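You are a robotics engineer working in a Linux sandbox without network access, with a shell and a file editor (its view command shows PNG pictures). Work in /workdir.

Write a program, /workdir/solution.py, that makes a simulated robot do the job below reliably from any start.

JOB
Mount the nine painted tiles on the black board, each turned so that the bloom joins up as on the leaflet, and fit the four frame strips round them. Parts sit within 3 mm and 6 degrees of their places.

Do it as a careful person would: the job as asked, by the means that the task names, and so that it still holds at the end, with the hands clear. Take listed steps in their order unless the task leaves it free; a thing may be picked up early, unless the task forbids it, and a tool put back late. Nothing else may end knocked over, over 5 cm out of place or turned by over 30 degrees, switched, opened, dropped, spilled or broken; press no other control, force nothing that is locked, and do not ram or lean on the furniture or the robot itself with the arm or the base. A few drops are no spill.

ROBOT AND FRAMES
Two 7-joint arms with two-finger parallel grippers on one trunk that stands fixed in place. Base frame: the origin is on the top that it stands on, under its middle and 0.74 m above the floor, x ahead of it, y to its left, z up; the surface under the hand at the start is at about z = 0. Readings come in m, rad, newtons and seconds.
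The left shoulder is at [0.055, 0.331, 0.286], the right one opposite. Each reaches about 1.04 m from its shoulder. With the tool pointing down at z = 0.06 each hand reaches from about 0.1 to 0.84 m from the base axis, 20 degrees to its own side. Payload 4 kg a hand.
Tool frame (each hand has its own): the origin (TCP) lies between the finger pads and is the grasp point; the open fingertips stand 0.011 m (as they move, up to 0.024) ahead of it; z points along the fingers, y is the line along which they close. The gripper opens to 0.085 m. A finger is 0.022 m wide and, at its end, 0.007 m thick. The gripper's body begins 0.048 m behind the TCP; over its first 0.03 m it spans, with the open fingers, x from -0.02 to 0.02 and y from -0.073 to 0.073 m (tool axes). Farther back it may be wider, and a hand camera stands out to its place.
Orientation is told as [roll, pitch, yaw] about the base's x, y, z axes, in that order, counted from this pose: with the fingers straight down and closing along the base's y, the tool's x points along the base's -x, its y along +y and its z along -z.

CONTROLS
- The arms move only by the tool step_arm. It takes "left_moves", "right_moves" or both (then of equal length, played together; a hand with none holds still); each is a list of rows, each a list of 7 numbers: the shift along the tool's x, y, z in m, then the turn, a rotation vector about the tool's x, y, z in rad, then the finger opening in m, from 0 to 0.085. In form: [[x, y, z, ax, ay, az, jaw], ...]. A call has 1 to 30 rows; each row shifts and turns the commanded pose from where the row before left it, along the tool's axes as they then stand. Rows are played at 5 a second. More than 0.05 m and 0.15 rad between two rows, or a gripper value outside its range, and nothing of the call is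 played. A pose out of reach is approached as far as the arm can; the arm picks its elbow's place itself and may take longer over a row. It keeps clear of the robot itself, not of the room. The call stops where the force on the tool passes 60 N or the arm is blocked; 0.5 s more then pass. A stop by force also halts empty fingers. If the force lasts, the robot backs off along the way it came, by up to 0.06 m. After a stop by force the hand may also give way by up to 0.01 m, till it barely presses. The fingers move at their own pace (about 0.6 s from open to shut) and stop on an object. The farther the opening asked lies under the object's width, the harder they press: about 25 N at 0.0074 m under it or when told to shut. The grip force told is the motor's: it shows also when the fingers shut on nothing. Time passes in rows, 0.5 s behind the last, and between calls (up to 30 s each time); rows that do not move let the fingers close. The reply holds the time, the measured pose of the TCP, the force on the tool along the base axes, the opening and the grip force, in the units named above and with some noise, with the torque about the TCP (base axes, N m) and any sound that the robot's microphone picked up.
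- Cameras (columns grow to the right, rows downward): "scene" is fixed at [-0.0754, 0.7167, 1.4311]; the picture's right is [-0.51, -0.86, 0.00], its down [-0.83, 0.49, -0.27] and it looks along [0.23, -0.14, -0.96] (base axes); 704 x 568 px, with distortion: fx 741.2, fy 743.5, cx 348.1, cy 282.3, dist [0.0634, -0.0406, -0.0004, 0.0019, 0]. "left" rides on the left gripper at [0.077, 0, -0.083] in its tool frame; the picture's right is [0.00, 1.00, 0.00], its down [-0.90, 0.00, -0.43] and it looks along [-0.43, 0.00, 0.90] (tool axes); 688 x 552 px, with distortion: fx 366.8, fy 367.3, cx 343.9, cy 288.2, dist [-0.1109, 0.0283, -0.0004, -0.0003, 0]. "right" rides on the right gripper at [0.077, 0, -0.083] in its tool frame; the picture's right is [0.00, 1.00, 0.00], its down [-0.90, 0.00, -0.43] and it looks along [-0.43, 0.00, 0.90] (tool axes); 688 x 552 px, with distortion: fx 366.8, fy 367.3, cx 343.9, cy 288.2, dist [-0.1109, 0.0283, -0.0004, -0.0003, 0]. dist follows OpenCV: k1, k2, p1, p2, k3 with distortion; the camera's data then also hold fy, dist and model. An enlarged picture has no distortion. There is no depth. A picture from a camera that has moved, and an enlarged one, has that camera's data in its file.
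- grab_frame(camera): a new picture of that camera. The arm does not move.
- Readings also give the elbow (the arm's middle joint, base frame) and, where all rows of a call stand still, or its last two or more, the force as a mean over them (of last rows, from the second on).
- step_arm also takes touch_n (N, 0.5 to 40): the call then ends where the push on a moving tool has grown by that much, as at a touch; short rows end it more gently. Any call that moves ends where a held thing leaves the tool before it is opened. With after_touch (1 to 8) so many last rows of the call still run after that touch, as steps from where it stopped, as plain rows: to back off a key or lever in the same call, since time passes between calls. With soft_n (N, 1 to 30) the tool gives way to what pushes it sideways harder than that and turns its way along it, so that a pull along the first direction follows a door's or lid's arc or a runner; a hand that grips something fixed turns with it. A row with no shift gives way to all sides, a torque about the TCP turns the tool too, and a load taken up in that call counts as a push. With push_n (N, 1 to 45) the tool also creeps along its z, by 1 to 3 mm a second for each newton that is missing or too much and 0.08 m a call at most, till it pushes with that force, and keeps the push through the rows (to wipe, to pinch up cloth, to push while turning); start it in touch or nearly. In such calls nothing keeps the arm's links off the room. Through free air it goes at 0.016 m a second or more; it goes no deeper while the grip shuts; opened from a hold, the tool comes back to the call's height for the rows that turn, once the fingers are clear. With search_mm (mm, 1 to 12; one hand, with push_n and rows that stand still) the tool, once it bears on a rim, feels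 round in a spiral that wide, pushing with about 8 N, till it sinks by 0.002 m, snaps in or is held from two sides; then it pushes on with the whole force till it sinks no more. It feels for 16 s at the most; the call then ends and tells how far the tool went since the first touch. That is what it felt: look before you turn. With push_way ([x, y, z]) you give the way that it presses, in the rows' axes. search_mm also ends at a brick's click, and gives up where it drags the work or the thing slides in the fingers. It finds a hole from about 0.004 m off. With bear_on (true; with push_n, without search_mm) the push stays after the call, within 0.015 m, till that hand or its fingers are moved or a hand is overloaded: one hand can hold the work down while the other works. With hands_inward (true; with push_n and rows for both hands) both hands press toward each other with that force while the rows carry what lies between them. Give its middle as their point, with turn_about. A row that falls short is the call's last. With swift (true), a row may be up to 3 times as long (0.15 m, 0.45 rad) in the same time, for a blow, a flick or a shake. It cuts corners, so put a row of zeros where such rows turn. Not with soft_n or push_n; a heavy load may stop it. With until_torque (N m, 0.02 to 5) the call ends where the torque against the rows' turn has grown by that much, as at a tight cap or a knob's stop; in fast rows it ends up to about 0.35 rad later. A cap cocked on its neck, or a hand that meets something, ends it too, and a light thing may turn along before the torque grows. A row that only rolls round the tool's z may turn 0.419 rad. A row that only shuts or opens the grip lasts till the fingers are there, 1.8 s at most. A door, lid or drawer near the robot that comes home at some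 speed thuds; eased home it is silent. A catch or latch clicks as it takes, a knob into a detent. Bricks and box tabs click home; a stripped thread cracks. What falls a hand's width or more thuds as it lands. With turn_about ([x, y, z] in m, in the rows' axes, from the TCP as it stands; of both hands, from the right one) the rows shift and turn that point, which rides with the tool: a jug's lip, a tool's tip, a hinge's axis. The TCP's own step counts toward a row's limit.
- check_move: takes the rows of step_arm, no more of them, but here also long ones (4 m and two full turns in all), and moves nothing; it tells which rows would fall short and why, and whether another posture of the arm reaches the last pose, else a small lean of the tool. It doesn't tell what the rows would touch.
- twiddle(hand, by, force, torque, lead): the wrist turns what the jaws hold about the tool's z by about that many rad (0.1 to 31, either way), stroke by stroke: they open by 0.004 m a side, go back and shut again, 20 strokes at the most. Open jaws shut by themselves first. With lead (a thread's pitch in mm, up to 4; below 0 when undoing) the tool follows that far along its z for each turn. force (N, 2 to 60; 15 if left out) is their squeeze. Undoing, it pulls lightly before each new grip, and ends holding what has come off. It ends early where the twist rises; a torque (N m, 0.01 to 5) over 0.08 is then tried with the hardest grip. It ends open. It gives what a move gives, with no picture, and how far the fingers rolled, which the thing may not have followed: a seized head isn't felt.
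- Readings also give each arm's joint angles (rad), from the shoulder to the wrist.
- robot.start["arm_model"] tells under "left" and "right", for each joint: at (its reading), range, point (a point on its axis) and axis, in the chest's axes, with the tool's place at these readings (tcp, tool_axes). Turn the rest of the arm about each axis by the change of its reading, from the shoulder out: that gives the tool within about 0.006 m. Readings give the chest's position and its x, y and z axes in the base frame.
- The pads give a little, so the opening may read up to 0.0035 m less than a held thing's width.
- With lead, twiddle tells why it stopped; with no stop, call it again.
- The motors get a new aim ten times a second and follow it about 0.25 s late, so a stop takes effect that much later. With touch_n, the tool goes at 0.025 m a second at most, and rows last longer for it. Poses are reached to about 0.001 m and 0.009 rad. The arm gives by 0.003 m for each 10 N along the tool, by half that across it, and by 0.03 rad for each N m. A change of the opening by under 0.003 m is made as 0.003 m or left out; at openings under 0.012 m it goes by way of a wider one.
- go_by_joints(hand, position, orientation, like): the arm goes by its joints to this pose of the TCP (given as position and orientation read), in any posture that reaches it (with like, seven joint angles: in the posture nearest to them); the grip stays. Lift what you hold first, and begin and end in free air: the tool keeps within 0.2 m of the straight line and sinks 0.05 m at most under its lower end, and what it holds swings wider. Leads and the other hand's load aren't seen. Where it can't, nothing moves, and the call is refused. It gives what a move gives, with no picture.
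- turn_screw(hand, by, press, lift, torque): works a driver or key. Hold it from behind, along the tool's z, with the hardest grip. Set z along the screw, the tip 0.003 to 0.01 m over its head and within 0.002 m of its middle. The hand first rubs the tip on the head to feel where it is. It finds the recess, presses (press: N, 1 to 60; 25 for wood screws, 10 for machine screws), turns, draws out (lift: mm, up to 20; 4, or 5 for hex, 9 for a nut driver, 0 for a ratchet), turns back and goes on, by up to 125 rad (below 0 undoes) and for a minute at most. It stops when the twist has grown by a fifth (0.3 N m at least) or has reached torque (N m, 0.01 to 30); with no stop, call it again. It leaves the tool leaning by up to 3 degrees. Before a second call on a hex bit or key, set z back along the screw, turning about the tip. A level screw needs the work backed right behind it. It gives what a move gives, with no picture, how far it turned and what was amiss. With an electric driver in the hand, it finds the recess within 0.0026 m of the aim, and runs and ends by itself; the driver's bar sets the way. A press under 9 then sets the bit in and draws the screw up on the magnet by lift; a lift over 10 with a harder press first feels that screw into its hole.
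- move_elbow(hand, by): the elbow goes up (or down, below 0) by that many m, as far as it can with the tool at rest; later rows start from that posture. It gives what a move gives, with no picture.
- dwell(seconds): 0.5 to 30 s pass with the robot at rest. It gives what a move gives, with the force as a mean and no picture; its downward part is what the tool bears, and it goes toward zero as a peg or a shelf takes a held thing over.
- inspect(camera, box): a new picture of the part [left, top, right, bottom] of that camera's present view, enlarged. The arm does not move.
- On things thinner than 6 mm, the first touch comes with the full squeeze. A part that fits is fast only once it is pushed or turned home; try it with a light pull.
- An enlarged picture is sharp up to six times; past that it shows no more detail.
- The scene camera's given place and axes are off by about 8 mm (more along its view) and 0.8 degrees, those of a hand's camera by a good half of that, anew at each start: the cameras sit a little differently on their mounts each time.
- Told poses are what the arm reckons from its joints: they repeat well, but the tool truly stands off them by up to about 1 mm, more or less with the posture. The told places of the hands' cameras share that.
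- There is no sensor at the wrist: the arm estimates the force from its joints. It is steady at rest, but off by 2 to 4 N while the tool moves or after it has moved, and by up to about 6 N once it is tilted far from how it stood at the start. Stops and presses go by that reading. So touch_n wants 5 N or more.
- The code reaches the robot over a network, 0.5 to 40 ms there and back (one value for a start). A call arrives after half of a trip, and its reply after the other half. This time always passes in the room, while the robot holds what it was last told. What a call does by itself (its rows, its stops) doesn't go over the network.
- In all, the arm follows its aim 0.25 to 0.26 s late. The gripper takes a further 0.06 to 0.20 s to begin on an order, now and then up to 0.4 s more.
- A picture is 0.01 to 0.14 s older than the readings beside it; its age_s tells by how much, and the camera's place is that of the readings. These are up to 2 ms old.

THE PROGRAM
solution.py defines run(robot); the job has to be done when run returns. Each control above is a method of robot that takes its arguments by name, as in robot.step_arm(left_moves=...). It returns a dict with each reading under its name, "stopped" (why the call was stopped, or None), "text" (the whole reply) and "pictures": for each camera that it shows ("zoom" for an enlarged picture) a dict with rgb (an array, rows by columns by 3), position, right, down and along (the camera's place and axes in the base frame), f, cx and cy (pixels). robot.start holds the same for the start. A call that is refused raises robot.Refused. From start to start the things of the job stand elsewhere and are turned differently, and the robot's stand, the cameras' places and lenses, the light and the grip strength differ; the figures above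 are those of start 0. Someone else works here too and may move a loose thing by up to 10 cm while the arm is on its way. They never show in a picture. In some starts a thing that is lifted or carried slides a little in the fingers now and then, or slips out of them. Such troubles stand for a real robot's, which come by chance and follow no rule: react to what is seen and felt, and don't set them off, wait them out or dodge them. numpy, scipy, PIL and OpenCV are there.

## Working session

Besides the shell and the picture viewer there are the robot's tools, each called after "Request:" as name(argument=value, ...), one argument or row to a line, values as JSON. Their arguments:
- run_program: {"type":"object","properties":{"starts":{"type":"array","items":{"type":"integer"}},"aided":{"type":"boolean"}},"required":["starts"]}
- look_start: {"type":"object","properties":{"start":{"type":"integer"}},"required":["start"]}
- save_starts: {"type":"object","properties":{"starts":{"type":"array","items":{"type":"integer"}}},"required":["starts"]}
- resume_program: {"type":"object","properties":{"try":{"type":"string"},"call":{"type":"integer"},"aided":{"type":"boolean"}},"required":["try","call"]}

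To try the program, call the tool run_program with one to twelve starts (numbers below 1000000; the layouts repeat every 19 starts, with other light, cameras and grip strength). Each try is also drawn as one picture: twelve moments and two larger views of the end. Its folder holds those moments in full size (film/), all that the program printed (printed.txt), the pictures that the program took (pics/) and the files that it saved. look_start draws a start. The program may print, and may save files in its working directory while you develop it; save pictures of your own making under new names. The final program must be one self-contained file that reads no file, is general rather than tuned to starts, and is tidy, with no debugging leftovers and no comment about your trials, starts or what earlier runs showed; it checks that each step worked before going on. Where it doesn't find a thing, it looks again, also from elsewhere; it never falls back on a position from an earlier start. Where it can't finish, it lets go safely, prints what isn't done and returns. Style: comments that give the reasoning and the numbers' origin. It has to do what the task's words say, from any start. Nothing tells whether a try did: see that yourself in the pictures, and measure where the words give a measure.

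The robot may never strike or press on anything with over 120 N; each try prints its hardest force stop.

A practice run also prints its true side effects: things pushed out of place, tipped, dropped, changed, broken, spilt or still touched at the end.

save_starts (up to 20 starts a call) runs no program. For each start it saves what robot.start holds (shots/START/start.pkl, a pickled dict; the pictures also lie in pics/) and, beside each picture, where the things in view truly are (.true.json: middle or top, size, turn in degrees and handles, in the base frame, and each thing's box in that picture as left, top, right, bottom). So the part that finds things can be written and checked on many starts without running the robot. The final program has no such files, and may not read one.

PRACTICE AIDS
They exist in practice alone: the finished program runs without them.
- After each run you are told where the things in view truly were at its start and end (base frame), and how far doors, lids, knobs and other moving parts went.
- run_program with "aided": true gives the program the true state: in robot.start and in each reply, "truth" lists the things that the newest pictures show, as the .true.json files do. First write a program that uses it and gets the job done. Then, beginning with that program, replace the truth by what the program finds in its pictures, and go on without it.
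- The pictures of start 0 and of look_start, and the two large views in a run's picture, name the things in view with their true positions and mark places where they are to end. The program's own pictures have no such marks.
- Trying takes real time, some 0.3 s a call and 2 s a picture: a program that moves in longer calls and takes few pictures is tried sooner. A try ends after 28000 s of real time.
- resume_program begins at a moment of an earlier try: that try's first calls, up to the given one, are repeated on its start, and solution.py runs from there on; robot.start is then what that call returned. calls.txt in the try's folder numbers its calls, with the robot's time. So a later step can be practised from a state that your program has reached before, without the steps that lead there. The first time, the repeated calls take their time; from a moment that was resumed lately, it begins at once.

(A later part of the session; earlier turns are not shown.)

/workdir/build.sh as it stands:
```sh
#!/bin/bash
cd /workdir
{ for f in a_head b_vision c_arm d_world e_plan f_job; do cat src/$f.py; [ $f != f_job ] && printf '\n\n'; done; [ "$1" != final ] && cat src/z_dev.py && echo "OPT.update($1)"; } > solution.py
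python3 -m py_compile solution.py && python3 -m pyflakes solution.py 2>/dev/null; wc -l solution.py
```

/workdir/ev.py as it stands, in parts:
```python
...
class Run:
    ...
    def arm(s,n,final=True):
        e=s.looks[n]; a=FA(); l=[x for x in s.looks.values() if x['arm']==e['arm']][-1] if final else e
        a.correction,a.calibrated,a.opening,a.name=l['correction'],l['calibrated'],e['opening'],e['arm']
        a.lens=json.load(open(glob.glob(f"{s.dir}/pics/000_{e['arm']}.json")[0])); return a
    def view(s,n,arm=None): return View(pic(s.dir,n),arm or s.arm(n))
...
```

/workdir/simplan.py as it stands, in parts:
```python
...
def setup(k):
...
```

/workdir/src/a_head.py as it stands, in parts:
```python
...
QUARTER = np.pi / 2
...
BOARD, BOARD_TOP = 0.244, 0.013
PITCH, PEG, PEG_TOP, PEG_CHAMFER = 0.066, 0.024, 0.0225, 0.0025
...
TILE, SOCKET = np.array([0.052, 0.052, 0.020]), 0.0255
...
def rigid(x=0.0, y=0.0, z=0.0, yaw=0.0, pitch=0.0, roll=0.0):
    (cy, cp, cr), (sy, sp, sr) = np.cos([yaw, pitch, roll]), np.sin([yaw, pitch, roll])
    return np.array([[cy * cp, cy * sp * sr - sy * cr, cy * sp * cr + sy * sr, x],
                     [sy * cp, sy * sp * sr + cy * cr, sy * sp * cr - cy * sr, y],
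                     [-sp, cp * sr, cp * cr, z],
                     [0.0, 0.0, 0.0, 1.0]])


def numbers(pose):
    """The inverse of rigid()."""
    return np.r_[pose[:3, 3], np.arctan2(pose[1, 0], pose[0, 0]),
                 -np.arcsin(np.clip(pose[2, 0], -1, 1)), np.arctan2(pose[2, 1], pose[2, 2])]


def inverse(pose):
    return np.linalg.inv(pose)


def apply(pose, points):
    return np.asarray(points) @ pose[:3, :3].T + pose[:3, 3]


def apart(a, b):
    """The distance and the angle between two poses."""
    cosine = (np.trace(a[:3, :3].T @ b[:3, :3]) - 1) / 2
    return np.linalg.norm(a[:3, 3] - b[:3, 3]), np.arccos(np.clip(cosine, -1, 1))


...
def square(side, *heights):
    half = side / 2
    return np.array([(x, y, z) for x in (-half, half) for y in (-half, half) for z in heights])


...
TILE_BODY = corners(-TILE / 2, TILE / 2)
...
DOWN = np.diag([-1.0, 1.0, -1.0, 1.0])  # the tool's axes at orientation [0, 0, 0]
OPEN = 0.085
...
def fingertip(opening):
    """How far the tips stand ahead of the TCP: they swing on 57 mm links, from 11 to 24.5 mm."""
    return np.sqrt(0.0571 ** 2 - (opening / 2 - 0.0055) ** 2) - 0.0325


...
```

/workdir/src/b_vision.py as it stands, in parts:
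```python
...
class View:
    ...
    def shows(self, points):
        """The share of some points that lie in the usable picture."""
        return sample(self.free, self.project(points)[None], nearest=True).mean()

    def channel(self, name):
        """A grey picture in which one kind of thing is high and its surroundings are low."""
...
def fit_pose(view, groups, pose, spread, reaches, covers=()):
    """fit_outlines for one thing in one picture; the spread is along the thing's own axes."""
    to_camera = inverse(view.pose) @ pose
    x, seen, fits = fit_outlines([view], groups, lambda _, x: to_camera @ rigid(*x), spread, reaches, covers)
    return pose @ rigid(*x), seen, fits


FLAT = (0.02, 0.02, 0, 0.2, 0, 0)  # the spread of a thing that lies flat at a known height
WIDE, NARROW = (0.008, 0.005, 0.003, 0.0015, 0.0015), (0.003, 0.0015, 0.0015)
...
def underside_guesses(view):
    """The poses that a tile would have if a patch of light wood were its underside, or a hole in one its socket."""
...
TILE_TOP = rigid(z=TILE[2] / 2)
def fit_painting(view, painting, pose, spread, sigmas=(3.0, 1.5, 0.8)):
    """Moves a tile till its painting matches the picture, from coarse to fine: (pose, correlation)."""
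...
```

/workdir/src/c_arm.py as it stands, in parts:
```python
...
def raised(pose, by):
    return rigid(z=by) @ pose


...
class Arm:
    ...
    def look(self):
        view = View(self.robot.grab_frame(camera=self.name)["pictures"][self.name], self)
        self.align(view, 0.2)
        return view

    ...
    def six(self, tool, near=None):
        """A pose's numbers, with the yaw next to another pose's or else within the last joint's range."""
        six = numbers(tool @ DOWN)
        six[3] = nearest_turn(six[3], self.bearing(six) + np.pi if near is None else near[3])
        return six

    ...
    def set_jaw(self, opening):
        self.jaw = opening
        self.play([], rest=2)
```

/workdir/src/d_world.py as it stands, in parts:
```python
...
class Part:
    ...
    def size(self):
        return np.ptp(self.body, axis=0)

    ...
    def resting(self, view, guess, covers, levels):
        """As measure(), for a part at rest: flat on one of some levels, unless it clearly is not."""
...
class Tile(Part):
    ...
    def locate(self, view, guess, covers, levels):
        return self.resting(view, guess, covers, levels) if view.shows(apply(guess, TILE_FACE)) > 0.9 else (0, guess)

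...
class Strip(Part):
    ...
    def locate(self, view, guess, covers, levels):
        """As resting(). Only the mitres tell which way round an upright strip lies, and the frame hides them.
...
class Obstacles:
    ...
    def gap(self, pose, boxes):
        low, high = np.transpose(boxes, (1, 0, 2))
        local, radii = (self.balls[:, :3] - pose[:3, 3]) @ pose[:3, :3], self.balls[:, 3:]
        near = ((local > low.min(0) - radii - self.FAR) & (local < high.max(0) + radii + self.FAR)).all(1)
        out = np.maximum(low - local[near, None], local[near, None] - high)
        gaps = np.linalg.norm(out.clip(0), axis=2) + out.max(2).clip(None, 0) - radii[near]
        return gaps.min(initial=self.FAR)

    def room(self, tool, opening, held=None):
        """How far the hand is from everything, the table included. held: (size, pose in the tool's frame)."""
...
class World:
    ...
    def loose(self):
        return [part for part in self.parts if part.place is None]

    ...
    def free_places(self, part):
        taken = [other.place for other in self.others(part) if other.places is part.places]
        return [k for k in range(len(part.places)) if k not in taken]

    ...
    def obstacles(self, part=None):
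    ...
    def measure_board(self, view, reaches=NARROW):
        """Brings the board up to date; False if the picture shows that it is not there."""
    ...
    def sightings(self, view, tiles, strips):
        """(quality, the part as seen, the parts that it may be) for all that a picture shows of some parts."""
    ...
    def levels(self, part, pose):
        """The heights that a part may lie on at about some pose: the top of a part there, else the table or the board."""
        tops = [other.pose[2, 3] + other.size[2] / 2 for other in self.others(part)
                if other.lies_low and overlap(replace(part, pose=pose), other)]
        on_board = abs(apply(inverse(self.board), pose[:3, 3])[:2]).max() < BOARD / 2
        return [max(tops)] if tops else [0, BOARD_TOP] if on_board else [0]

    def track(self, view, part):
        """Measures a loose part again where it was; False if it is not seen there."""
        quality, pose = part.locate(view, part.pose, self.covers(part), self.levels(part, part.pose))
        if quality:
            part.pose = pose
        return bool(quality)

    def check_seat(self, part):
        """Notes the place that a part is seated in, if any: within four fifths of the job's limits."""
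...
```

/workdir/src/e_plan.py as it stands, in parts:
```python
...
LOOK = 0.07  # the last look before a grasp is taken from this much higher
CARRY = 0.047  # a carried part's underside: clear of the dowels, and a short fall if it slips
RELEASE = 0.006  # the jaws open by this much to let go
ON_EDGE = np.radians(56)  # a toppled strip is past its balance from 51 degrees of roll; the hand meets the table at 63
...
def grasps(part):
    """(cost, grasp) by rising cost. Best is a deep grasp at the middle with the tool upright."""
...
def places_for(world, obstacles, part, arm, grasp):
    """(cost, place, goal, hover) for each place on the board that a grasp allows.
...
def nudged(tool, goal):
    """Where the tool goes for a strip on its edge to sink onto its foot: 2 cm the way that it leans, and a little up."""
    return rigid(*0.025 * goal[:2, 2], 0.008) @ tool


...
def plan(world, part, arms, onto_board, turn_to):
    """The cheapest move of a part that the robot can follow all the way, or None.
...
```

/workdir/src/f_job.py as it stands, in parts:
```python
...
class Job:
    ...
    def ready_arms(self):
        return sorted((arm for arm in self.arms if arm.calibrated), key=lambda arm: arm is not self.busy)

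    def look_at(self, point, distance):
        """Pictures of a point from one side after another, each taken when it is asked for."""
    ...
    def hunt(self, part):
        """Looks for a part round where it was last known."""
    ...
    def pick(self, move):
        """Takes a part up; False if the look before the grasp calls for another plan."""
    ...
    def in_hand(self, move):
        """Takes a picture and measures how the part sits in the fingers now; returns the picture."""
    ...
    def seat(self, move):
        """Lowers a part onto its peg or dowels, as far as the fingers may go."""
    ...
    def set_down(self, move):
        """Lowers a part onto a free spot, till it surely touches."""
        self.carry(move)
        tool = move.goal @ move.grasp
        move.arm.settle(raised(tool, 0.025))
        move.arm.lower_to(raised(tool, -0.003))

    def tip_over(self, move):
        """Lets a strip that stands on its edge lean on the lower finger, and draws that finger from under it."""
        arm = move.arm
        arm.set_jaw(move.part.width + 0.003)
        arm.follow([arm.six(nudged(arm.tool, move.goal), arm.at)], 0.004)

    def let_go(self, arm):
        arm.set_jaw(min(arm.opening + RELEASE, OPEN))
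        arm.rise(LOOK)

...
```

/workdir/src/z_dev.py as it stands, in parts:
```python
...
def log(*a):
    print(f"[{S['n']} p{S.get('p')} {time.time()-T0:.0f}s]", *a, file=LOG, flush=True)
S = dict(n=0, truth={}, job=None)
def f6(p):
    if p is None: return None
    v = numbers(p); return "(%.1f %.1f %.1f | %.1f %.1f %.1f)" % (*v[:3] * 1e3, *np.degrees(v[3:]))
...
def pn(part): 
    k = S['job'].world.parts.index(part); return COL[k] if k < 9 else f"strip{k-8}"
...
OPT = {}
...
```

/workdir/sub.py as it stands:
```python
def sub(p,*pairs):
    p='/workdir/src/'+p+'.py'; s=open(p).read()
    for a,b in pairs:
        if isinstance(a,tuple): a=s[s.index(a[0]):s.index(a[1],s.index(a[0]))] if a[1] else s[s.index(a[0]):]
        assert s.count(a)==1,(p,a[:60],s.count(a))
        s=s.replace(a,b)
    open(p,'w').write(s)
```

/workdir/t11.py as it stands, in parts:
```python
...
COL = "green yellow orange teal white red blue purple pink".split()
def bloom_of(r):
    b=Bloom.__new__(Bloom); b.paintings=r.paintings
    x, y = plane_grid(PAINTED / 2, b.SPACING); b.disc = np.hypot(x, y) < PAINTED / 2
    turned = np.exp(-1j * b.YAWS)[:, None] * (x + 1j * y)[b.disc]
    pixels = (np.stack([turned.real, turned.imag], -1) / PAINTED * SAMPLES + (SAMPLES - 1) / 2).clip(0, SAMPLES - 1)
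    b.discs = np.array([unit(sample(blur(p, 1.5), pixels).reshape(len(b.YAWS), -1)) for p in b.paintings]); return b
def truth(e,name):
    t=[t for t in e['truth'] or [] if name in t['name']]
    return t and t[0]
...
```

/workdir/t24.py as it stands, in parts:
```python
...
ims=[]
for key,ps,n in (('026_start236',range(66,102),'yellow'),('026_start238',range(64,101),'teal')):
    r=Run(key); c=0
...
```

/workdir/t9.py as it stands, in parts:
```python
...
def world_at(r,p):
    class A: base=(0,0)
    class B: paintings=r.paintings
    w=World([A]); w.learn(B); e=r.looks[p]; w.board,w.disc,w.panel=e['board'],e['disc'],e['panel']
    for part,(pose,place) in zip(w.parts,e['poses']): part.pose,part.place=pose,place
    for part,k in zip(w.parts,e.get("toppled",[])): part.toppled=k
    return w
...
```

View /workdir/v/m.png

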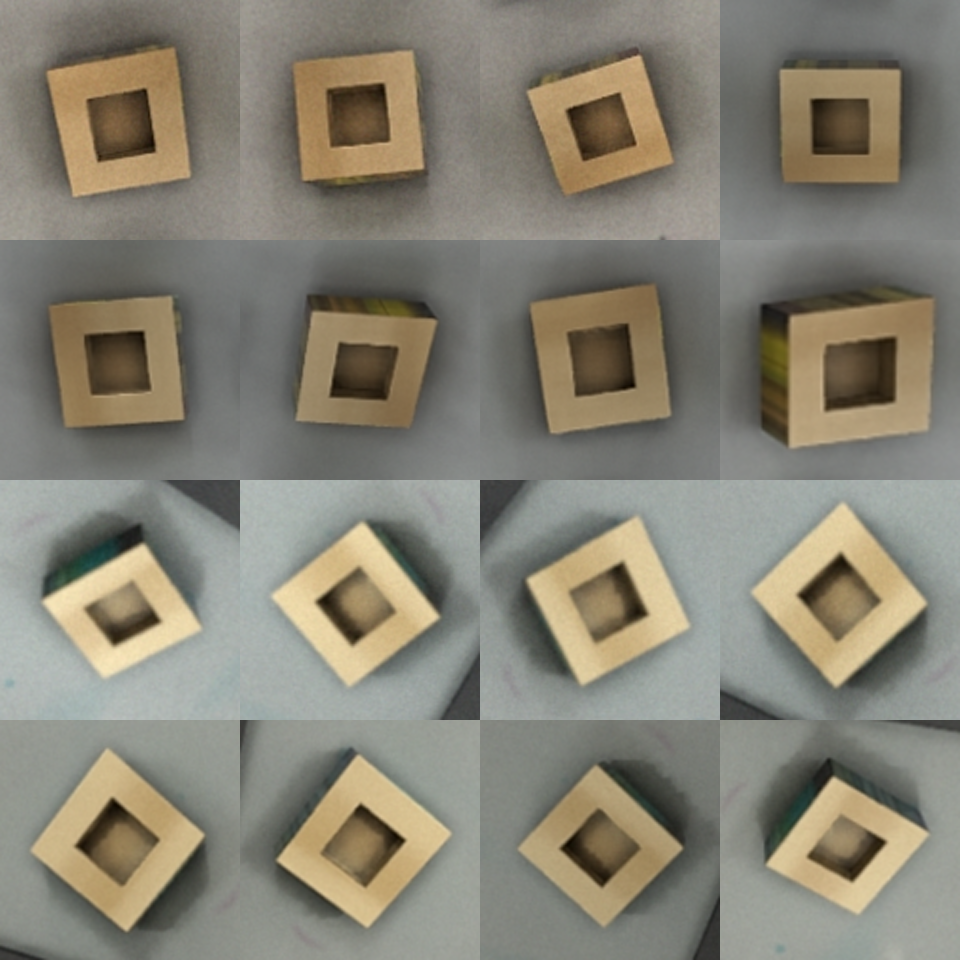

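```bash
cd /workdir && cat sub.py && cp -r src src_026 && python3 - <<'E'
from sub import sub
sub('b_vision',
('''        if name == "warm":  # oak has 0.4 of the light round it; a pixel's own light would shift dark edges
''','''        if name == "light wood":
            return -self.channel("dark") * np.clip(self.channel("warm") / 0.35, 0, 1)
        if name == "warm":  # oak has 0.4 of the light round it; a pixel's own light would shift dark edges
'''),
('''    wood = -view.channel("dark") * (view.channel("warm") > 0.35)
''','''    wood = view.channel("light wood")
'''))
sub('d_world',
('''    """What tiles and strips have in common. Each kind gives its body, its guide (the height of the peg
    or dowels that it goes on), its sockets (the openings in its underside) and its way to be measured."""
''','''    """What tiles and strips have in common. Each kind gives its body, its guide (the height of the peg
    or dowels that it goes on), its sockets (the openings in its underside) and its way to be measured."""
'''),
('''    toppled: int = 0  # quarter turns about its x axis since it stood upright; its pose's z still points up
''','''    toppled: int = 0  # quarter turns away from upright, a tile's about y and a strip's about x; its pose's z stays up
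'''),
(('''    body, guide, sockets = TILE_BODY''','''    def locate(self, view, guess, covers, levels):
        return self.resting(view, guess, covers, levels) if'''),
'''    guide, sockets = PEG_TOP - BOARD_TOP, [(0, 0, -TILE[2] / 2)]
    leaning, leaning_bonus = (0.02, 0.02, 0.02, 0.2, 0.2, 0.2), 1.03  # more unknowns always fit up to 2 % better

    @property
    def body(self):
        return apply(rigid(pitch=self.toppled * QUARTER), TILE_BODY)

    def lay(self, pose):
        """Takes a pose whose z is the way that the painting faces, be that up, aside or down."""
        self.toppled = round(np.arccos(np.clip(pose[2, 2], -1, 1)) / QUARTER)
        self.pose = max((pose @ rigid(yaw=k * QUARTER, pitch=-self.toppled * QUARTER) for k in range(4)),
                        key=lambda upright: upright[2, 2].round(3))

    def measure(self, view, pose, spread, covers=()):
        """(quality, pose) from a picture, starting at a guess; quality 0 if the tile is not there."""
        if self.toppled:
            underside = rigid(pitch=self.toppled * QUARTER) @ inverse(TILE_TOP)
            outlines = [("light wood", [apply(underside, square(TILE[0], 0))]), ("dark", [apply(underside, square(SOCKET, 0))])]
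            pose, seen, fits = fit_pose(view, outlines, pose, spread, WIDE, covers)
            match = np.prod(fits / np.maximum(seen, (20, 6)))
            return match * (match > 0.55), pose
        pose, match = fit_painting(view, self.painting, pose, spread)
        # Other things match by up to 0.4. From afar the finest lines are lost, which lowers a true match.
        return match * (match > (0.7 if apart(view.pose, pose)[0] < 0.35 else 0.55)), pose

'''),
('''        if self.measure(view, self.pose, FLAT)[0] > 0.9:''','''        if not self.toppled and self.measure(view, self.pose, FLAT)[0] > 0.9:'''),
('''                quality, pose = tile.locate(view, guess, (), self.levels(tile, guess))
                yield quality, replace(tile, pose=pose), [tile]
''','''                seen = replace(tile, toppled=0)
                quality, seen.pose = seen.locate(view, guess, (), self.levels(seen, guess))
                yield quality, seen, [tile]
        for guess in underside_guesses(view) if tiles else []:
            (seen := replace(tiles[0])).lay(guess)
            if seen.toppled:
                quality, seen.pose = seen.locate(view, seen.pose, (), self.levels(seen, seen.pose))
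                yield quality, seen, tiles
'''),
('''        """Measures a loose part again where it was; False if it is not seen there."""
''','''        """Measures a loose part again where it was; False if it is not seen there."""
        if part.is_tile and part.toppled == 1:
            return True  # a tile on its edge shows too little from above; the jaws will tell
'''))
E
./build.sh
cat > t23.py <<'E'
from t9 import *
from t11 import truth,bloom_of,COL
for key,ps,n in (('026_start236',range(66,102),'yellow'),('026_start238',range(64,101),'teal')):
    r=Run(key)
    for p in ps:
        v=r.view(p); t=truth(r.looks[p],n+' bloom'); w=world_at(r,p); w.bloom=bloom_of(r); tile=w.parts[COL.index(n)]; tile.pose=None
        t0=time.time(); S=[(round(q,2),s.toppled,np.round((s.pose[:3,3]-(t['centre'] if t else 0))*1e3).astype(int).tolist(),round(np.degrees(np.arccos(min(s.pose[2,2],1))))) for q,s,_ in w.sightings(v,[tile],[]) if q]
        S.sort(reverse=True)
        if S or t: print(p,t and round(np.linalg.norm(v.pose[:3,3]-t['centre']),2),t and v.shows(apply(rigid(*t['centre']),TILE_BODY)),len(S),S[:1],S[-1:],round(time.time()-t0,1))
E
python3 t23.py
```

```text
def sub(p,*pairs):
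    p='/workdir/src/'+p+'.py'; s=open(p).read()
    for a,b in pairs:
        if isinstance(a,tuple): a=s[s.index(a[0]):s.index(a[1],s.index(a[0]))] if a[1] else s[s.index(a[0]):]
        assert s.count(a)==1,(p,a[:60],s.count(a))
        s=s.replace(a,b)
    open(p,'w').write(s)
1755 solution.py
66 0.29 1.0 14 [(np.float64(1.0), 2, [0, 0, 0], 0)] [(np.float64(0.98), 2, [0, 0, 0], 0)] 1.6
67 0.32 1.0 10 [(np.float64(0.98), 2, [-1, 0, 0], 0)] [(np.float64(0.98), 2, [-1, 0, 0], 0)] 1.3
68 0.32 1.0 10 [(np.float64(1.0), 2, [0, 0, 0], 0)] [(np.float64(1.0), 2, [0, 0, 0], 0)] 1.1
69 0.32 1.0 10 [(np.float64(1.0), 2, [0, 1, 0], 0)] [(np.float64(1.0), 2, [0, 1, 0], 0)] 1.1
70 0.31 1.0 10 [(np.float64(1.0), 2, [0, 0, 0], 0)] [(np.float64(0.98), 2, [0, 0, 0], 0)] 1.3
71 0.32 1.0 4 [(np.float64(1.0), 2, [-1, 1, 0], 0)] [(np.float64(1.0), 2, [-1, 1, 0], 0)] 0.8
72 0.31 1.0 10 [(np.float64(1.0), 2, [0, 1, 0], 0)] [(np.float64(1.0), 2, [0, 1, 0], 0)] 1.1
73 0.41 1.0 3 [(np.float64(0.98), 2, [-1, 1, 0], 0)] [(np.float64(0.98), 2, [-1, 1, 0], 0)] 1.3
74 0.78 0.0 0 [] [] 0.5
75 0.84 0.0 0 [] [] 1.4
76 0.65 0.0 0 [] [] 0.3
77 0.68 0.0 0 [] [] 1.1
78 0.51 1.0 5 [(np.float64(1.0), 2, [0, 1, 0], 0)] [(np.float64(0.68), 1, [-3, 4, 12], 34)] 2.3
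79 0.51 0.0 0 [] [] 0.9
80 0.77 0.0 0 [] [] 0.6
81 0.84 0.0 0 [] [] 1.9
82 0.72 0.0 0 [] [] 1.5
83 0.78 0.0 0 [] [] 1.8
84 0.6 0.0 0 [] [] 1.2
85 0.64 0.0 0 [] [] 0.8
86 0.48 1.0 4 [(np.float64(1.0), 2, [-1, 0, 0], 0)] [(np.float64(1.0), 2, [-1, 0, 0], 0)] 1.4
87 0.48 0.0 0 [] [] 0.6
88 0.69 0.0 0 [] [] 0.5
89 0.73 0.0 0 [] [] 1.6
90 0.53 1.0 5 [(np.float64(1.0), 2, [-1, 1, 0], 0)] [(np.float64(0.66), 1, [-3, 3, 15], 31)] 2.5
91 0.54 0.0 1 [(np.float64(0.57), 1, [513, -269, 26], 11)] [(np.float64(0.57), 1, [513, -269, 26], 11)] 1.2
92 0.43 1.0 10 [(np.float64(0.97), 2, [0, 0, 0], 0)] [(np.float64(0.94), 2, [0, 0, 0], 0)] 2.3
93 0.41 0.75 4 [(np.float64(1.0), 2, [0, 0, 0], 0)] [(np.float64(1.0), 2, [0, 0, 0], 0)] 0.8
94 0.74 0.0 0 [] [] 1.4
95 0.8 0.0 0 [] [] 1.9
96 0.64 0.0 0 [] [] 1.8
97 0.68 0.0 0 [] [] 0.7
98 0.51 1.0 4 [(np.float64(1.0), 2, [-1, 0, 0], 0)] [(np.float64(1.0), 2, [-1, 0, 0], 0)] 2.0
99 0.52 0.0 0 [] [] 0.9
100 0.43 1.0 10 [(np.float64(1.0), 2, [0, 0, 0], 0)] [(np.float64(1.0), 2, [0, 0, 0], 0)] 1.5
101 0.43 0.25 0 [] [] 0.5
64 0.33 1.0 5 [(np.float64(1.0), 2, [0, 0, 0], 0)] [(np.float64(1.0), 2, [0, 0, 0], 0)] 2.1
65 0.31 1.0 10 [(np.float64(1.0), 2, [0, 0, 0], 0)] [(np.float64(1.0), 2, [0, 0, 0], 0)] 1.6
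66 0.31 1.0 10 [(np.float64(1.0), 2, [0, 0, 0], 0)] [(np.float64(1.0), 2, [0, 0, 0], 0)] 2.2
67 0.3 1.0 10 [(np.float64(1.0), 2, [0, 0, 0], 0)] [(np.float64(1.0), 2, [0, 0, 0], 0)] 1.4
68 0.31 1.0 10 [(np.float64(1.0), 2, [-1, -1, 0], 0)] [(np.float64(1.0), 2, [-1, -1, 0], 0)] 1.5
69 0.3 1.0 10 [(np.float64(1.0), 2, [-1, -1, 0], 0)] [(np.float64(1.0), 2, [-1, -1, 0], 0)] 1.5
70 0.32 1.0 10 [(np.float64(1.0), 2, [0, -1, 0], 0)] [(np.float64(1.0), 2, [0, -1, 0], 0)] 1.7
71 0.33 1.0 4 [(np.float64(1.0), 2, [0, -2, 0], 0)] [(np.float64(1.0), 2, [0, -2, 0], 0)] 1.8
72 0.39 1.0 4 [(np.float64(1.0), 2, [0, -2, 0], 0)] [(np.float64(1.0), 2, [0, -2, 0], 0)] 1.1
73 0.97 0.0 0 [] [] 0.2
74 1.02 0.0 0 [] [] 0.3
75 0.78 0.0 0 [] [] 0.4
76 0.79 0.0 0 [] [] 0.2
77 0.6 0.625 0 [] [] 0.3
78 0.56 0.375 0 [] [] 1.1
79 0.68 0.0 0 [] [] 0.2
80 0.74 0.0 0 [] [] 0.2
81 0.56 0.0 0 [] [] 0.2
82 0.6 0.0 0 [] [] 0.2
83 0.45 1.0 7 [(np.float64(1.0), 2, [0, 0, 0], 0)] [(np.float64(1.0), 2, [0, 0, 0], 0)] 1.3
84 0.45 0.0 0 [] [] 0.2
85 0.44 1.0 6 [(np.float64(1.0), 2, [0, 0, 0], 0)] [(np.float64(1.0), 2, [0, 0, 0], 0)] 1.3
86 0.44 0.5 1 [(np.float64(0.6), 1, [315, -155, 28], 9)] [(np.float64(0.6), 1, [315, -155, 28], 9)] 1.4
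87 0.83 0.0 0 [] [] 0.2
88 0.85 0.0 0 [] [] 0.2
89 0.63 0.375 0 [] [] 0.4
90 0.59 0.0 0 [] [] 0.9
91 0.54 1.0 4 [(np.float64(1.0), 2, [-1, -2, 0], 0)] [(np.float64(1.0), 2, [-1, -2, 0], 0)] 0.7
92 0.46 1.0 4 [(np.float64(1.0), 2, [-1, -1, 0], 0)] [(np.float64(1.0), 2, [-1, -1, 0], 0)] 0.9
93 0.6 0.0 0 [] [] 0.1
94 0.64 0.0 0 [] [] 0.2
95 0.47 1.0 3 [(np.float64(1.0), 2, [0, -1, 0], 0)] [(np.float64(1.0), 2, [0, -1, 0], 0)] 0.6
96 0.48 0.0 0 [] [] 0.1
97 0.43 1.0 7 [(np.float64(1.0), 2, [0, 0, 0], 0)] [(np.float64(0.61), 1, [336, 129, 22], 33)] 1.3
98 0.43 0.5 0 [] [] 1.3
99 0.51 1.0 2 [(np.float64(1.0), 2, [1, 0, 0], 0)] [(np.float64(1.0), 2, [1, 0, 0], 0)] 0.6
100 0.53 0.25 0 [] [] 0.2
```

```bash
cd /workdir && python3 - <<'E'
from sub import sub
sub('b_vision',
('''        if name == "light wood":
            return -self.channel("dark") * np.clip(self.channel("warm") / 0.35, 0, 1)
''','''        if name in ("light wood", "socket"):
            return self.channel("dark") * np.clip(self.channel("warm") / 0.35, 0, 1) * (1 if name == "socket" else -1)
'''))
sub('d_world',
('''("dark", [apply(underside, square(SOCKET, 0))])]''','''("socket", [apply(underside, square(SOCKET, 0))])]'''),
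('''            match = np.prod(fits / np.maximum(seen, (20, 6)))
            return match * (match > 0.55), pose
''','''            match = np.prod(fits / np.maximum(seen, (20, 10)))
            return match * (match > 0.8), pose  # other wood reaches 0.7
'''))
sub('e_plan',
('''    for turn, pitch, along, depth in itertools.product(
            range(4) if part.is_tile else (0, 2), (0, 0.25, -0.25, 0.5, 0.7, 0.9),
            (0, 0.012, -0.012) if part.is_tile else (0, 0.02, -0.02, 0.04, -0.04, 0.07, -0.07),
            (0.005,) if part.toppled else (0.011, 0.005)):
''','''    for turn, pitch, along, depth in itertools.product(
            range(4) if np.isclose(*part.size[:2]) else (0, 2), (0, 0.25, -0.25, 0.5, 0.7, 0.9),
            (0, 0.012, -0.012) if part.is_tile else (0, 0.02, -0.02, 0.04, -0.04, 0.07, -0.07),
            (0.005,) if part.toppled and not part.is_tile else (0.011, 0.005)):
'''),
('''def centred(grasp):''','''def swinging_grasps(tile):
    """(cost, grasp) near a toppled tile's middle, from which the hand can swing over by a quarter turn.

    The hand leans less while its camera is below. A tile on its edge is taken from the painting's side.
    """
    return [(0, rigid(yaw=(side + turn) * QUARTER, pitch=pitch) @ rigid(z=0.005) @ DOWN @ rigid(z=-fingertip(tile.width)))
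            for side in range(4 if tile.toppled == 2 else 1) for turn, pitch in ((0, 0.9), (2, 0.9 - QUARTER))]


def righted(part, grasp):
    """How one move turns a toppled part: a strip onto its edge, a tile by the quarter that the hand swings over."""
    x, y = np.round(grasp[:2, 2])
    return rigid(pitch=x * QUARTER, roll=-y * QUARTER) if part.is_tile else rigid(roll=-part.toppled * ON_EDGE)


def on_edge(goal):
    return np.isclose(goal[2, 2], np.cos(ON_EDGE))


def centred(grasp):'''),
(('def free_spots(','def moves('),'''def free_spots(world, obstacles, part, arms, least):
    """(cost, spot) for the free spots on the table where a second grasp will be easy, at least so far away."""
    places = [world.board @ part.places[k] for k in world.free_places(part)]
    mounters = [arm for arm in arms if any(np.hypot(*(place[:2, 3] - arm.base)) < 0.7 for place in places)]
    here, found = numbers(part.pose), []
    apron = TILE / 2 + (0.02, 0.02, 0.06) if part.is_tile else part.size / 2 + (0, 0.012, 0.06)
    turns = (0,) if part.is_tile and not part.toppled else np.linspace(-1.5, 1.5, 9)
    for (x, y), turn in itertools.product(world.table, turns):
        distance, spot = np.hypot(x - here[0], y - here[1]), rigid(x, y, 0, here[3] + turn)
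        if distance >= least and any(0.3 < np.hypot(*(arm.base - (x, y))) < 0.6 for arm in mounters) \\
                and obstacles.gap(spot, [(-apron, apron)]) > 0.012:
            found.append((3 * distance + 0.15 * abs(turn), spot))
    return sorted(found, key=lambda entry: entry[0])


def spots_for(spots, obstacles, part, arm, grasp, turn):
    """(cost, None, goal, hover) for each of some free spots that a grasp allows, with the part turned as given."""
    resting = raised(turn, -apply(turn, part.body)[:, 2].min())
    for cost, spot in spots:
        goal = spot @ resting
        tool = raised(goal @ grasp, 0.01 * on_edge(goal))  # the hand's boxes are 1 cm too large under such a roll
        last = nudged(tool, goal) if on_edge(goal) else tool
        tools = [tool, last, raised(last, LOOK)]
        if all(map(arm.reaches, tools)) and all(obstacles.room(tool, part.width + RELEASE) > 0.003 for tool in tools):
            yield cost, None, goal, rigid(*CARRY * goal[2, :3])


'''),
('def moves(world, obstacles, part, arms, goals):','def moves(obstacles, part, arms, grips, goals):'),
('for cost, grasp in grasps(part) + [(np.inf, None)]:','for cost, grasp in grips + [(np.inf, None)]:'),
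(('    spots = None\n    if part.toppled','        arm, grasp = move.arm, move.grasp'),'''    # A toppled part is righted once it has been seen lying flat: only then is it sure which side is up.
    righting = bool(part.toppled) and onto_board and part.lies_low
    grips = swinging_grasps(part) if righting and part.is_tile else grasps(part)
    spots = None if onto_board and not part.toppled else free_spots(world, obstacles, part, arms, 0 if righting else 0.04)

    def goals(arm, grasp):
        if spots is None:
            return places_for(world, obstacles, part, arm, grasp)
        turn = righted(part, grasp) if righting else rigid()
        return itertools.islice(spots_for(spots, obstacles, part, arm, grasp, turn), 2)

    for move in itertools.islice(moves(obstacles, part, arms, grips, goals), 25):
'''))
sub('f_job',
('''    def look_at(self, point, distance):
        """Pictures of a point from one side after another, each taken when it is asked for."""''','''    def look_at(self, point, distance, pitches=(0.2, 0.5, -0.1, 0.75)):
        """Pictures of a point from one side after another, each taken when it is asked for."""'''),
('for pitch in (0.2, 0.5, -0.1, 0.75)]','for pitch in pitches]'),
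('''        """Looks for a part round where it was last known."""
        near = np.r_[part.pose[:2, 3], 0.01]
        part.pose = part.place = None
        for view in self.look_at(near, 0.3):
''','''        """Looks for a part round where it was last known: from above, then aslant for a tile on its edge."""
        near = np.r_[part.pose[:2, 3], 0.01]
        part.pose = part.place = None
        for view in itertools.chain(self.look_at(near, 0.3), self.look_at(near, 0.3, (-0.4, -0.2))):
'''),
('''            if move.goal[2, 2] < 0.9:
''','''            if on_edge(move.goal):
'''),
('''            if move.place is not None:
                world.measure_board(view)
            if not part.toppled and world.track(view, part):
''','''            if move.place is not None:
                world.measure_board(view)
            if part.is_tile:
                part.lay(move.goal @ rigid(pitch=part.toppled * QUARTER))
            if (part.is_tile or not part.toppled) and world.track(view, part):
'''))
E
./build.sh; cat simplan.py; cat t20.py
```

```text
1780 solution.py
from ev import *
import sys
COL = "green yellow orange teal white red blue purple pink".split()
class R:
    def __init__(s,k): s.start=pickle.load(open(f'shots/{k}/start.pkl','rb'))
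    def check_move(s,**k): return {'text':''}
def truth(k):
    T={}
    for f in glob.glob(f'shots/{k}/pics/*.true.json'):
        d=json.load(open(f)); d=d if isinstance(d,list) else d['things']
        for t in d: T[(t['name'],tuple(np.round(t['centre'],2)))]=t
    return list(T.values())
def setup(k):
    j=Job(R(k)); w=j.world; T=truth(k)
    P=lambda t,z: rigid(*t['centre'][:2],z,np.radians(t['yaw']))
    get=lambda n:[t for t in T if n in t['name']]
    class B: paintings=[np.zeros(1)]*9
    w.learn(B); w.board=P(get('mounting board')[0],0)
    L=[t for t in get('leaflet') if np.hypot(*(np.array(t['centre'][:2])-w.board[:2,3]))<0.45]
    if not L: L=[dict(centre=[0.663,w.board[1,3]+0.05],yaw=-90)]; print('(leaflet guessed)',end=' ')
    w.panel=P(min(L,key=lambda t:np.hypot(*(np.array(t['centre'][:2])-w.board[:2,3]))),0)@rigid(0.102,-0.065)@PANEL_ON_CARD
    w.board=rigid(*w.board[:3,3],nearest_turn(numbers(w.board)[3],numbers(w.panel)[3],QUARTER))
    w.disc=rigid(*get('clock face')[0]['centre'][:2]) if get('clock face') else None
    for c,p in zip(COL,w.parts): p.pose=P(get(c+' bloom')[0],0.01) if get(c+' bloom') else None
    for t,p in zip(get('strip'),w.parts[9:]): p.pose=P(t,0.011)
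    w.map_table()
    for a in j.arms: a.calibrated=True; a.joints=[0,0,0,0,0,1,0]; a.at=a.aim=a.six(a.outpost(0.95,0.44))
    def turn_to(arm):
        if j.busy not in (None,arm): j.busy.at=j.busy.aim=j.busy.six(j.busy.outpost(0.95,0.44))
        j.busy=arm
    j.turn_to=turn_to
    return j
if __name__=='__main__':
  for k in map(int,sys.argv[1:]):
    j=setup(k); w=j.world; out=[]; t0=time.time()
    miss=[p for p in w.parts if p.pose is None]; w.parts=[p for p in w.parts if p.pose is not None]; names={id(p):(COL[i] if i<9 else f's{i-8}') for i,p in enumerate(sorted(w.parts+miss,key=lambda p:(not p.is_tile,p.name)))}
    for _ in range(22):
        if not w.loose(): break
        m=j.next_move()
        if not m: out.append('STUCK '+' '.join(names[id(p)]+f6(p.pose) for p in w.loose())[:200]); break
        g=numbers(m.grasp@DOWN)
        out.append(f"{names[id(m.part)]}:{m.arm.name[0].upper()}{np.degrees(g[4]):.0f}"+('' if m.opening>m.part.width+.017 else f'o{(m.opening-m.part.width)*500:.0f}')+('' if abs(m.lift[1]-m.part.pose)[:2,3].max()<1e-6 else 'side')+('' if m.hover[1,3]>=0 else 'in')+('' if m.place is not None else '>TABLE'))
        m.part.pose=m.goal; m.part.place=m.place; m.arm.at=m.arm.aim=m.arm.six(raised(m.goal@m.grasp,LOOK))
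    print(k,f'{time.time()-t0:.0f}s miss{len(miss)}',' '.join(out),flush=True)
from simplan import *
for k in map(int,sys.argv[1:]):
    j=setup(k); w=j.world; out=[]; t0=time.time()
    for i,p in enumerate(w.parts[:9]): p.pose,p.place=w.board@p.places[0],0
    for p in w.parts[9:]:
        if p.pose is None: continue
        keep=p.pose.copy()
        for s in (1,-1):
            p.toppled=s; p.pose=raised(keep,-0.002); t=time.time()
            m=plan(w,p,j.ready_arms(),True,j.turn_to)
            out.append(f'NONE({time.time()-t:.0f}s)' if not m else f"{m.arm.name[0]}{np.degrees(numbers(m.grasp@DOWN)[4]):.0f}/{apart(m.goal,p.pose)[0]*100:.0f}cm({time.time()-t:.0f}s)")
        p.toppled=0; p.pose=keep
    print(k,*out,flush=True)
```

```bash
cd /workdir && python3 - <<'E'
from sub import sub
sub('d_world',
('''        self.pose = max((pose @ rigid(yaw=k * QUARTER, pitch=-self.toppled * QUARTER) for k in range(4)),
                        key=lambda upright: upright[2, 2].round(3))
''','''        self.pose = max((pose @ rigid(yaw=k * QUARTER, pitch=-self.toppled * QUARTER) for k in range(4)),
                        key=lambda upright: upright[2, 2])
'''),
('''    def held_by(self''','''    @property
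    def stands(self):
        """A tile on its edge shows too little from above to be measured; the jaws will tell if it is there."""
        return self.is_tile and self.toppled == 1

    def held_by(self'''),
('''        if part.is_tile and part.toppled == 1:
            return True  # a tile on its edge shows too little from above; the jaws will tell
''','''        if part.stands:
            return True
'''))
sub('f_job',
(('    def carry_out(self','    def empty_hand'),'''    def review(self, move):
        """Looks at where a part that was let go has come to lie."""
        world, part = self.world, move.part
        move.arm.set_jaw(OPEN)
        view, part.pose = move.arm.look(), move.goal
        if move.place is not None:
            world.measure_board(view)
        if not part.toppled and world.track(view, part):
            world.check_seat(part)
            return
        if part.is_tile:
            part.lay(move.goal @ rigid(pitch=part.toppled * QUARTER))
        if not part.stands:
            self.hunt(part)

    def carry_out(self, move):
        self.move = move
        if self.pick(move):
            self.in_hand(move)
            if move.place is None:
                self.set_down(move)
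            else:
                self.seat(move)
            if on_edge(move.goal):
                self.tip_over(move)
            self.let_go(move.arm)
            self.review(move)
        self.move = None

'''))
E
./build.sh; cat > t25.py <<'E'
from simplan import *
rng=np.random.default_rng(1)
for k in map(int,sys.argv[1:]):
    j=setup(k); w=j.world; out=[]
    for i in rng.permutation(9)[:4]:
        p=w.parts[i]
        if p.pose is None: continue
        keep=p.pose.copy(); p.toppled=2; seq=''; t=time.time()
        if rng.random()<.4: p.pose=w.board@rigid(*rng.uniform(-.08,.08,2),PEG_TOP+.01,rng.uniform(0,6))
        for n in range(6):
            m=plan(w,p,j.ready_arms(),True,j.turn_to) or plan(w,p,j.ready_arms(),False,j.turn_to)
            if not m: seq+='NONE'; break
            p.lay(m.goal@rigid(pitch=p.toppled*QUARTER)); seq+=f"{m.arm.name[0]}{np.degrees(numbers(m.grasp@DOWN)[4]):.0f}>{p.toppled} "
            m.arm.at=m.arm.aim=m.arm.six(raised(m.goal@m.grasp,LOOK))
            if not p.toppled: break
        out.append(seq+f'({time.time()-t:.0f}s)'); p.toppled=0; p.pose=keep
    print(k,*out,sep=' | ',flush=True)
E
ls shots | tr '\n' ' '; (python3 t25.py 0 1 2 3 4 > /tmp/a.txt 2>&1 &) ; python3 t25.py 5 6 9 12 16; sleep 5; cat /tmp/a.txt
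```

```text
1789 solution.py
0 1 10 11 12 13 14 15 16 17 18 2 212 231 250 269 288 3 307 4 5 6 7 8 9 5 | l52>1 l52>0 (11s) | l52>1 r-0>1 r-0>1 r-0>1 r-0>1 r-0>1 (51s) | r52>1 r52>0 (9s) | r52>1 r-38>0 (9s)
6 | r-0>2 r-38>1 l-38>0 (13s) | l-0>2 l52>1 l52>0 (12s) | l52>1 l52>0 (10s) | l52>1 l-0>1 l-0>1 l-0>1 l-0>1 l-0>1 (50s)
9 | l-0>2 l52>1 l52>0 (15s) | l52>1 l52>0 (9s) | l52>1 l52>0 (10s) | l-38>1 l-38>0 (9s)
12 | l52>1 l52>0 (9s) | l-38>1 l-38>0 (9s) | l-0>2 l52>1 l52>0 (13s) | l-38>1 l-38>0 (12s)
(leaflet guessed) 16 | l-0>2 l-38>1 l-38>0 (13s) | l-38>1 l-38>0 (7s) | l52>1 l52>0 (7s) | l-38>1 l-0>1 l-0>1 l-0>1 l-0>1 l-0>1 (41s)
(leaflet guessed) 0 | l52>1 l52>0 (9s) | l52>1 l52>0 (8s) | l-38>1 l-0>1 l-0>1 l-0>1 l-0>1 l-0>1 (41s) | l52>1 l52>0 (7s)
1 | r-0>2 r-38>1 r-0>1 r-38>0 (22s) | r-0>2 r-38>1 r-0>1 r52>0 (22s) | r52>1 l-38>0 (10s) | l-38>1 r-0>1 r-0>1 r-0>1 r-0>1 r-0>1 (53s)
2 | r-0>2 r-38>1 r-38>0 (14s) | r-38>1 r-38>0 (8s) | l52>1 l52>0 (8s) | l52>1 l-38>0 (9s)
3 | r52>1 l52>0 (14s) | l-38>1 r-0>1 r-38>0 (19s) | r-0>2 r52>1 l-38>0 (15s) | l52>1 l52>0 (9s)
```

```bash
cd /workdir && python3 - <<'E'
from sub import sub
sub('e_plan',
(('def swinging_grasps(','def on_edge('),'''# Grasps near a toppled tile's middle from which the hand can swing over by a quarter turn; it leans
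# less while its camera is below. The first two come from the painting's side of a tile on its edge.
SWINGS = [rigid(yaw=(side + turn) * np.pi, pitch=pitch) @ rigid(z=0.005) @ DOWN @ rigid(z=-fingertip(TILE[0]))
          for side in (0, 1) for turn, pitch in ((0, 0.9), (1, 0.9 - QUARTER))]


def righted(part, grasp):
    """How one move turns a toppled part: a strip onto its edge, a tile by the quarter that the hand swings over."""
    return rigid(pitch=np.sign(grasp[0, 2]) * QUARTER) if part.is_tile else rigid(roll=-part.toppled * ON_EDGE)


'''),
('''        tools = [tool, last, raised(last, LOOK)]
''','''        tools = [tool, last, raised(last, LOOK)]
        if part.is_tile and part.toppled:  # the next swing has to fit there as well
            tools += [raised(spot @ swing, z) for swing in SWINGS for z in (TILE[2] / 2, LOOK + TILE[0] / 2)]
'''),
('''    grips = swinging_grasps(part) if righting and part.is_tile else grasps(part)''',
'''    grips = [(0, swing) for swing in SWINGS[:2 * part.toppled]] if righting and part.is_tile else grasps(part)'''))
E
./build.sh; (python3 t25.py 0 1 2 3 4 > /tmp/a.txt 2>&1 &) ; python3 t25.py 5 6 9 12 16; sleep 15; cat /tmp/a.txt
```

```text
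1787 solution.py
5 | r-38>1 r-38>0 (13s) | l-38>1 l-38>0 (10s) | l-38>1 l-38>0 (10s) | l52>1 l52>0 (12s)
6 | r-0>2 r52>1 r52>0 (20s) | r-0>2 r52>1 r52>0 (19s) | r52>1 r52>0 (11s) | r52>1 r52>0 (12s)
9 | l-0>2 l-38>1 l-38>0 (22s) | l52>1 l52>0 (12s) | l-38>1 l-38>0 (12s) | l-38>1 l-38>0 (11s)
12 | l-38>1 l-38>0 (12s) | l-38>1 l-38>0 (11s) | l-0>2 l52>1 l52>0 (16s) | l-38>1 l-38>0 (10s)
(leaflet guessed) 16 | l-0>2 l52>1 l52>0 (13s) | l-0>2 l-38>1 l-38>0 (17s) | l52>1 l52>0 (8s) | l-38>1 l-38>0 (9s)
(leaflet guessed) 0 | l52>1 l52>0 (10s) | l52>1 l52>0 (8s) | l-38>1 l-38>0 (9s) | l-38>1 l-38>0 (10s)
1 | r-0>2 r52>1 r52>0 (19s) | r-0>2 r52>1 r52>0 (20s) | r52>1 r52>0 (12s) | r52>1 r52>0 (11s)
2 | r-0>2 r52>1 r52>0 (12s) | r-14>2 r52>1 r52>0 (20s) | l52>1 l52>0 (8s) | l52>1 l52>0 (9s)
3 | l52>1 l52>0 (10s) | r-0>2 r52>1 r52>0 (32s) | r-0>2 r52>1 r52>0 (15s) | r-0>2 r52>1 r52>0 (25s)
4 | l-0>2 l52>1 l52>0 (18s) | l52>1 l52>0 (8s) | l-38>1 l-38>0 (8s) | l-38>1 l-38>0 (8s)
```

```bash
cd /workdir && python3 - <<'E'
from sub import sub
sub('z_dev',
('''_init, _run = Job''','''_next = Job.next_move
def _n(job):
    w = job.world
    tiles = [p for p in w.loose() if p.is_tile and p.pose is not None]
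    if OPT.get('flip') and tiles and not any(p.toppled for p in tiles):
        part, n, track = tiles[-1], OPT['flip'].pop(0), World.track
        part.toppled = 2; World.track = lambda w, v, p: p is part or track(w, v, p)
        for _ in range(4):
            if part.toppled <= 2 - n: break
            move = plan(w, part, job.ready_arms(), True, job.turn_to) or plan(w, part, job.ready_arms(), False, job.turn_to)
            log('FLIPPING', pn(part), part.toppled); before = part.toppled; job.carry_out(move)
            if before == 1 and part.toppled != 1: break
        World.track = track
        if n == 1: job.hunt(part)
        log('FLIPPED', pn(part), part.toppled, f6(part.pose))
    return _next(job)
Job.next_move = _n
_init, _run = Job'''))
E
./build.sh "skip=1, tiles=3, flip=[2,1,1,2], strip=4, modes=['part','board','free'], rolls=[0,1.0,-1.0], rest=.7"; cat sm.sh dr.sh
```

```text
1804 solution.py
#!/bin/bash
# short summary of runs
for d in "$@"; do echo "== $d"; grep -E "TROUBLE|REFUSED|stopped|sound|None|False|Trace|Error|END" $d/dev.txt | cut -c1-170 | head -${N:-25}; echo "plans $(grep -c PLAN $d/dev.txt) checks-failed $(grep -c check: $d/dev.txt)"; done
#!/bin/bash
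for d in "$@"; do echo == $d; grep -E "DROP|found|PLAN|TROUBLE|False|FEEL|touch|stopped|check:|Error|END" $d/dev.txt | awk '/PLAN/{f=1} f' | sed 's/^\[\([0-9]*\) p\([0-9]*\) [0-9]*s\]/\1 p\2/; s/ lift \[0. 0.\]//; s/-0\.0 /0 /g; s/ 0\.0/ 0/g' | grep -v "induced" | awk '/PLAN/ && !/None/ && prev ~ /PLAN/ && prev !~ /None/ {prev=$0; next} {print; prev=$0}' | cut -c1-${W:-135}; done
```

Request:
run_program(
  starts=[241,243],
  aided=true,
)

```text
start 241: the program ran to its end; ended at 1758 s after 1008 calls; force stops 0; side effects: none; picture: runs/027_start241/film.png
truly, at the start (base frame, m): black mounting board middle [0.392, 0.033, 0.018], turned 170.0 degrees; blue bloom tile middle [0.369, 0.483, 0.01], turned -13.0 degrees; purple bloom tile middle [0.552, 0.28, 0.01], turned -117.0 degrees; pink bloom tile middle [0.158, 0.206, 0.01], turned -94.0 degrees; teal bloom tile middle [0.145, 0.042, 0.01], turned -120.0 degrees; white bloom tile middle [0.084, 0.425, 0.01], turned 141.0 degrees; red bloom tile middle [0.284, 0.258, 0.01], turned 80.0 degrees; green bloom tile middle [0.315, 0.394, 0.01], turned -17.0 degrees; yellow bloom tile middle [0.414, 0.324, 0.01], turned -64.0 degrees; orange bloom tile middle [0.186, 0.333, 0.01], turned -17.0 degrees; oak frame strip middle [0.348, -0.172, 0.011], turned -175.0 degrees; oak frame strip middle [0.43, -0.409, 0.011], turned 177.0 degrees; oak frame strip middle [0.24, -0.241, 0.011], turned 5.0 degrees; oak frame strip middle [0.437, -0.32, 0.011], turned 175.0 degrees; leaflet middle [0.662, -0.037, 0.133], turned -90.0 degrees
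truly, at the end (base frame, m): black mounting board middle [0.392, 0.033, 0.018], turned 170.0 degrees; blue bloom tile middle [0.369, 0.483, 0.01], turned -13.0 degrees; purple bloom tile middle [0.552, 0.28, 0.01], turned -117.0 degrees; pink bloom tile middle [0.158, 0.206, 0.01], turned -94.0 degrees; teal bloom tile middle [0.145, 0.043, 0.01], turned -120.0 degrees; white bloom tile middle [0.084, 0.425, 0.01], turned 141.0 degrees; red bloom tile middle [0.284, 0.258, 0.01], turned 80.0 degrees; green bloom tile middle [0.468, 0.087, 0.023], turned -99.0 degrees; yellow bloom tile middle [0.456, 0.022, 0.023], turned -100.0 degrees; orange bloom tile middle [0.445, -0.044, 0.023], turned -100.0 degrees; oak frame strip middle [0.348, -0.172, 0.011], turned -175.0 degrees; oak frame strip middle [0.43, -0.409, 0.011], turned 177.0 degrees; oak frame strip middle [0.281, 0.052, 0.024], turned 80.0 degrees; oak frame strip middle [0.366, 0.001, 0.045], turned 142.0 degrees; painted clock face middle [0.358, -0.485, 0.048], turned -90.0 degrees; face rest middle [0.358, -0.485, 0.023], turned -90.0 degrees
Trouble: a finger touched something beside the tile for row 1, column 2
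Trouble: induced drop
Trouble: induced drop
Not done: the tile for row 1, column 3 is not mounted.
Not done: frame strip 2 is not mounted.
Not done: frame strip 3 is not mounted.
Not done: frame strip 4 is not mounted.

start 243: the program ran to its end; ended at 1242 s after 770 calls; force stops 0; side effects: none; picture: runs/027_start243/film.png
truly, at the start (base frame, m): black mounting board middle [0.38, -0.058, 0.018], turned -88.0 degrees; blue bloom tile middle [0.416, 0.307, 0.01], turned 63.0 degrees; purple bloom tile middle [0.159, 0.389, 0.01], turned -15.0 degrees; pink bloom tile middle [0.141, 0.044, 0.01], turned -78.0 degrees; teal bloom tile middle [0.515, 0.235, 0.01], turned 105.0 degrees; white bloom tile middle [0.298, 0.311, 0.01], turned -34.0 degrees; red bloom tile middle [0.387, 0.139, 0.01], turned 33.0 degrees; green bloom tile middle [0.296, 0.153, 0.01], turned 87.0 degrees; yellow bloom tile middle [0.217, 0.193, 0.01], turned 65.0 degrees; orange bloom tile middle [0.12, 0.215, 0.01], turned 2.0 degrees; oak frame strip middle [0.415, -0.227, 0.011], turned -6.0 degrees; oak frame strip middle [0.368, -0.314, 0.011], turned -177.0 degrees; oak frame strip middle [0.248, -0.499, 0.011], turned -6.0 degrees; oak frame strip middle [0.308, -0.374, 0.011], turned 174.0 degrees; leaflet middle [0.668, -0.076, 0.133], turned -90.0 degrees; painted clock face middle [0.358, -0.585, 0.048], turned -90.0 degrees
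truly, at the end (base frame, m): black mounting board middle [0.37, -0.063, 0.018], turned -87.0 degrees; blue bloom tile middle [0.416, 0.307, 0.01], turned 63.0 degrees; purple bloom tile middle [0.159, 0.389, 0.01], turned -15.0 degrees; pink bloom tile middle [0.141, 0.044, 0.01], turned -78.0 degrees; teal bloom tile middle [0.515, 0.235, 0.01], turned 105.0 degrees; white bloom tile middle [0.298, 0.311, 0.01], turned -34.0 degrees; red bloom tile middle [0.387, 0.139, 0.01], turned 33.0 degrees; green bloom tile middle [0.432, 0.006, 0.023], turned -87.0 degrees; yellow bloom tile middle [0.435, -0.06, 0.023], turned -87.0 degrees; orange bloom tile middle [0.439, -0.125, 0.023], turned -87.0 degrees; oak frame strip middle [0.228, -0.157, 0.02], turned 2.0 degrees; oak frame strip middle [0.188, -0.221, 0.009], turned -17.0 degrees; oak frame strip middle [0.234, -0.117, 0.033], turned 91.0 degrees; oak frame strip middle [0.376, -0.175, 0.024], turned -177.0 degrees; painted clock face middle [0.358, -0.585, 0.048], turned -90.0 degrees; face rest middle [0.358, -0.585, 0.023], turned -90.0 degrees
Trouble: the left arm did not arrive: stopped in row 7 (left hand): the held thing left the tool; the commanded pose is now the measured one
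Trouble: induced drop
Trouble: induced drop
Trouble: induced drop
Trouble: induced drop
Not done: frame strip 1 is not mounted.
Not done: frame strip 3 is not mounted.
Not done: frame strip 4 is not mounted.
```

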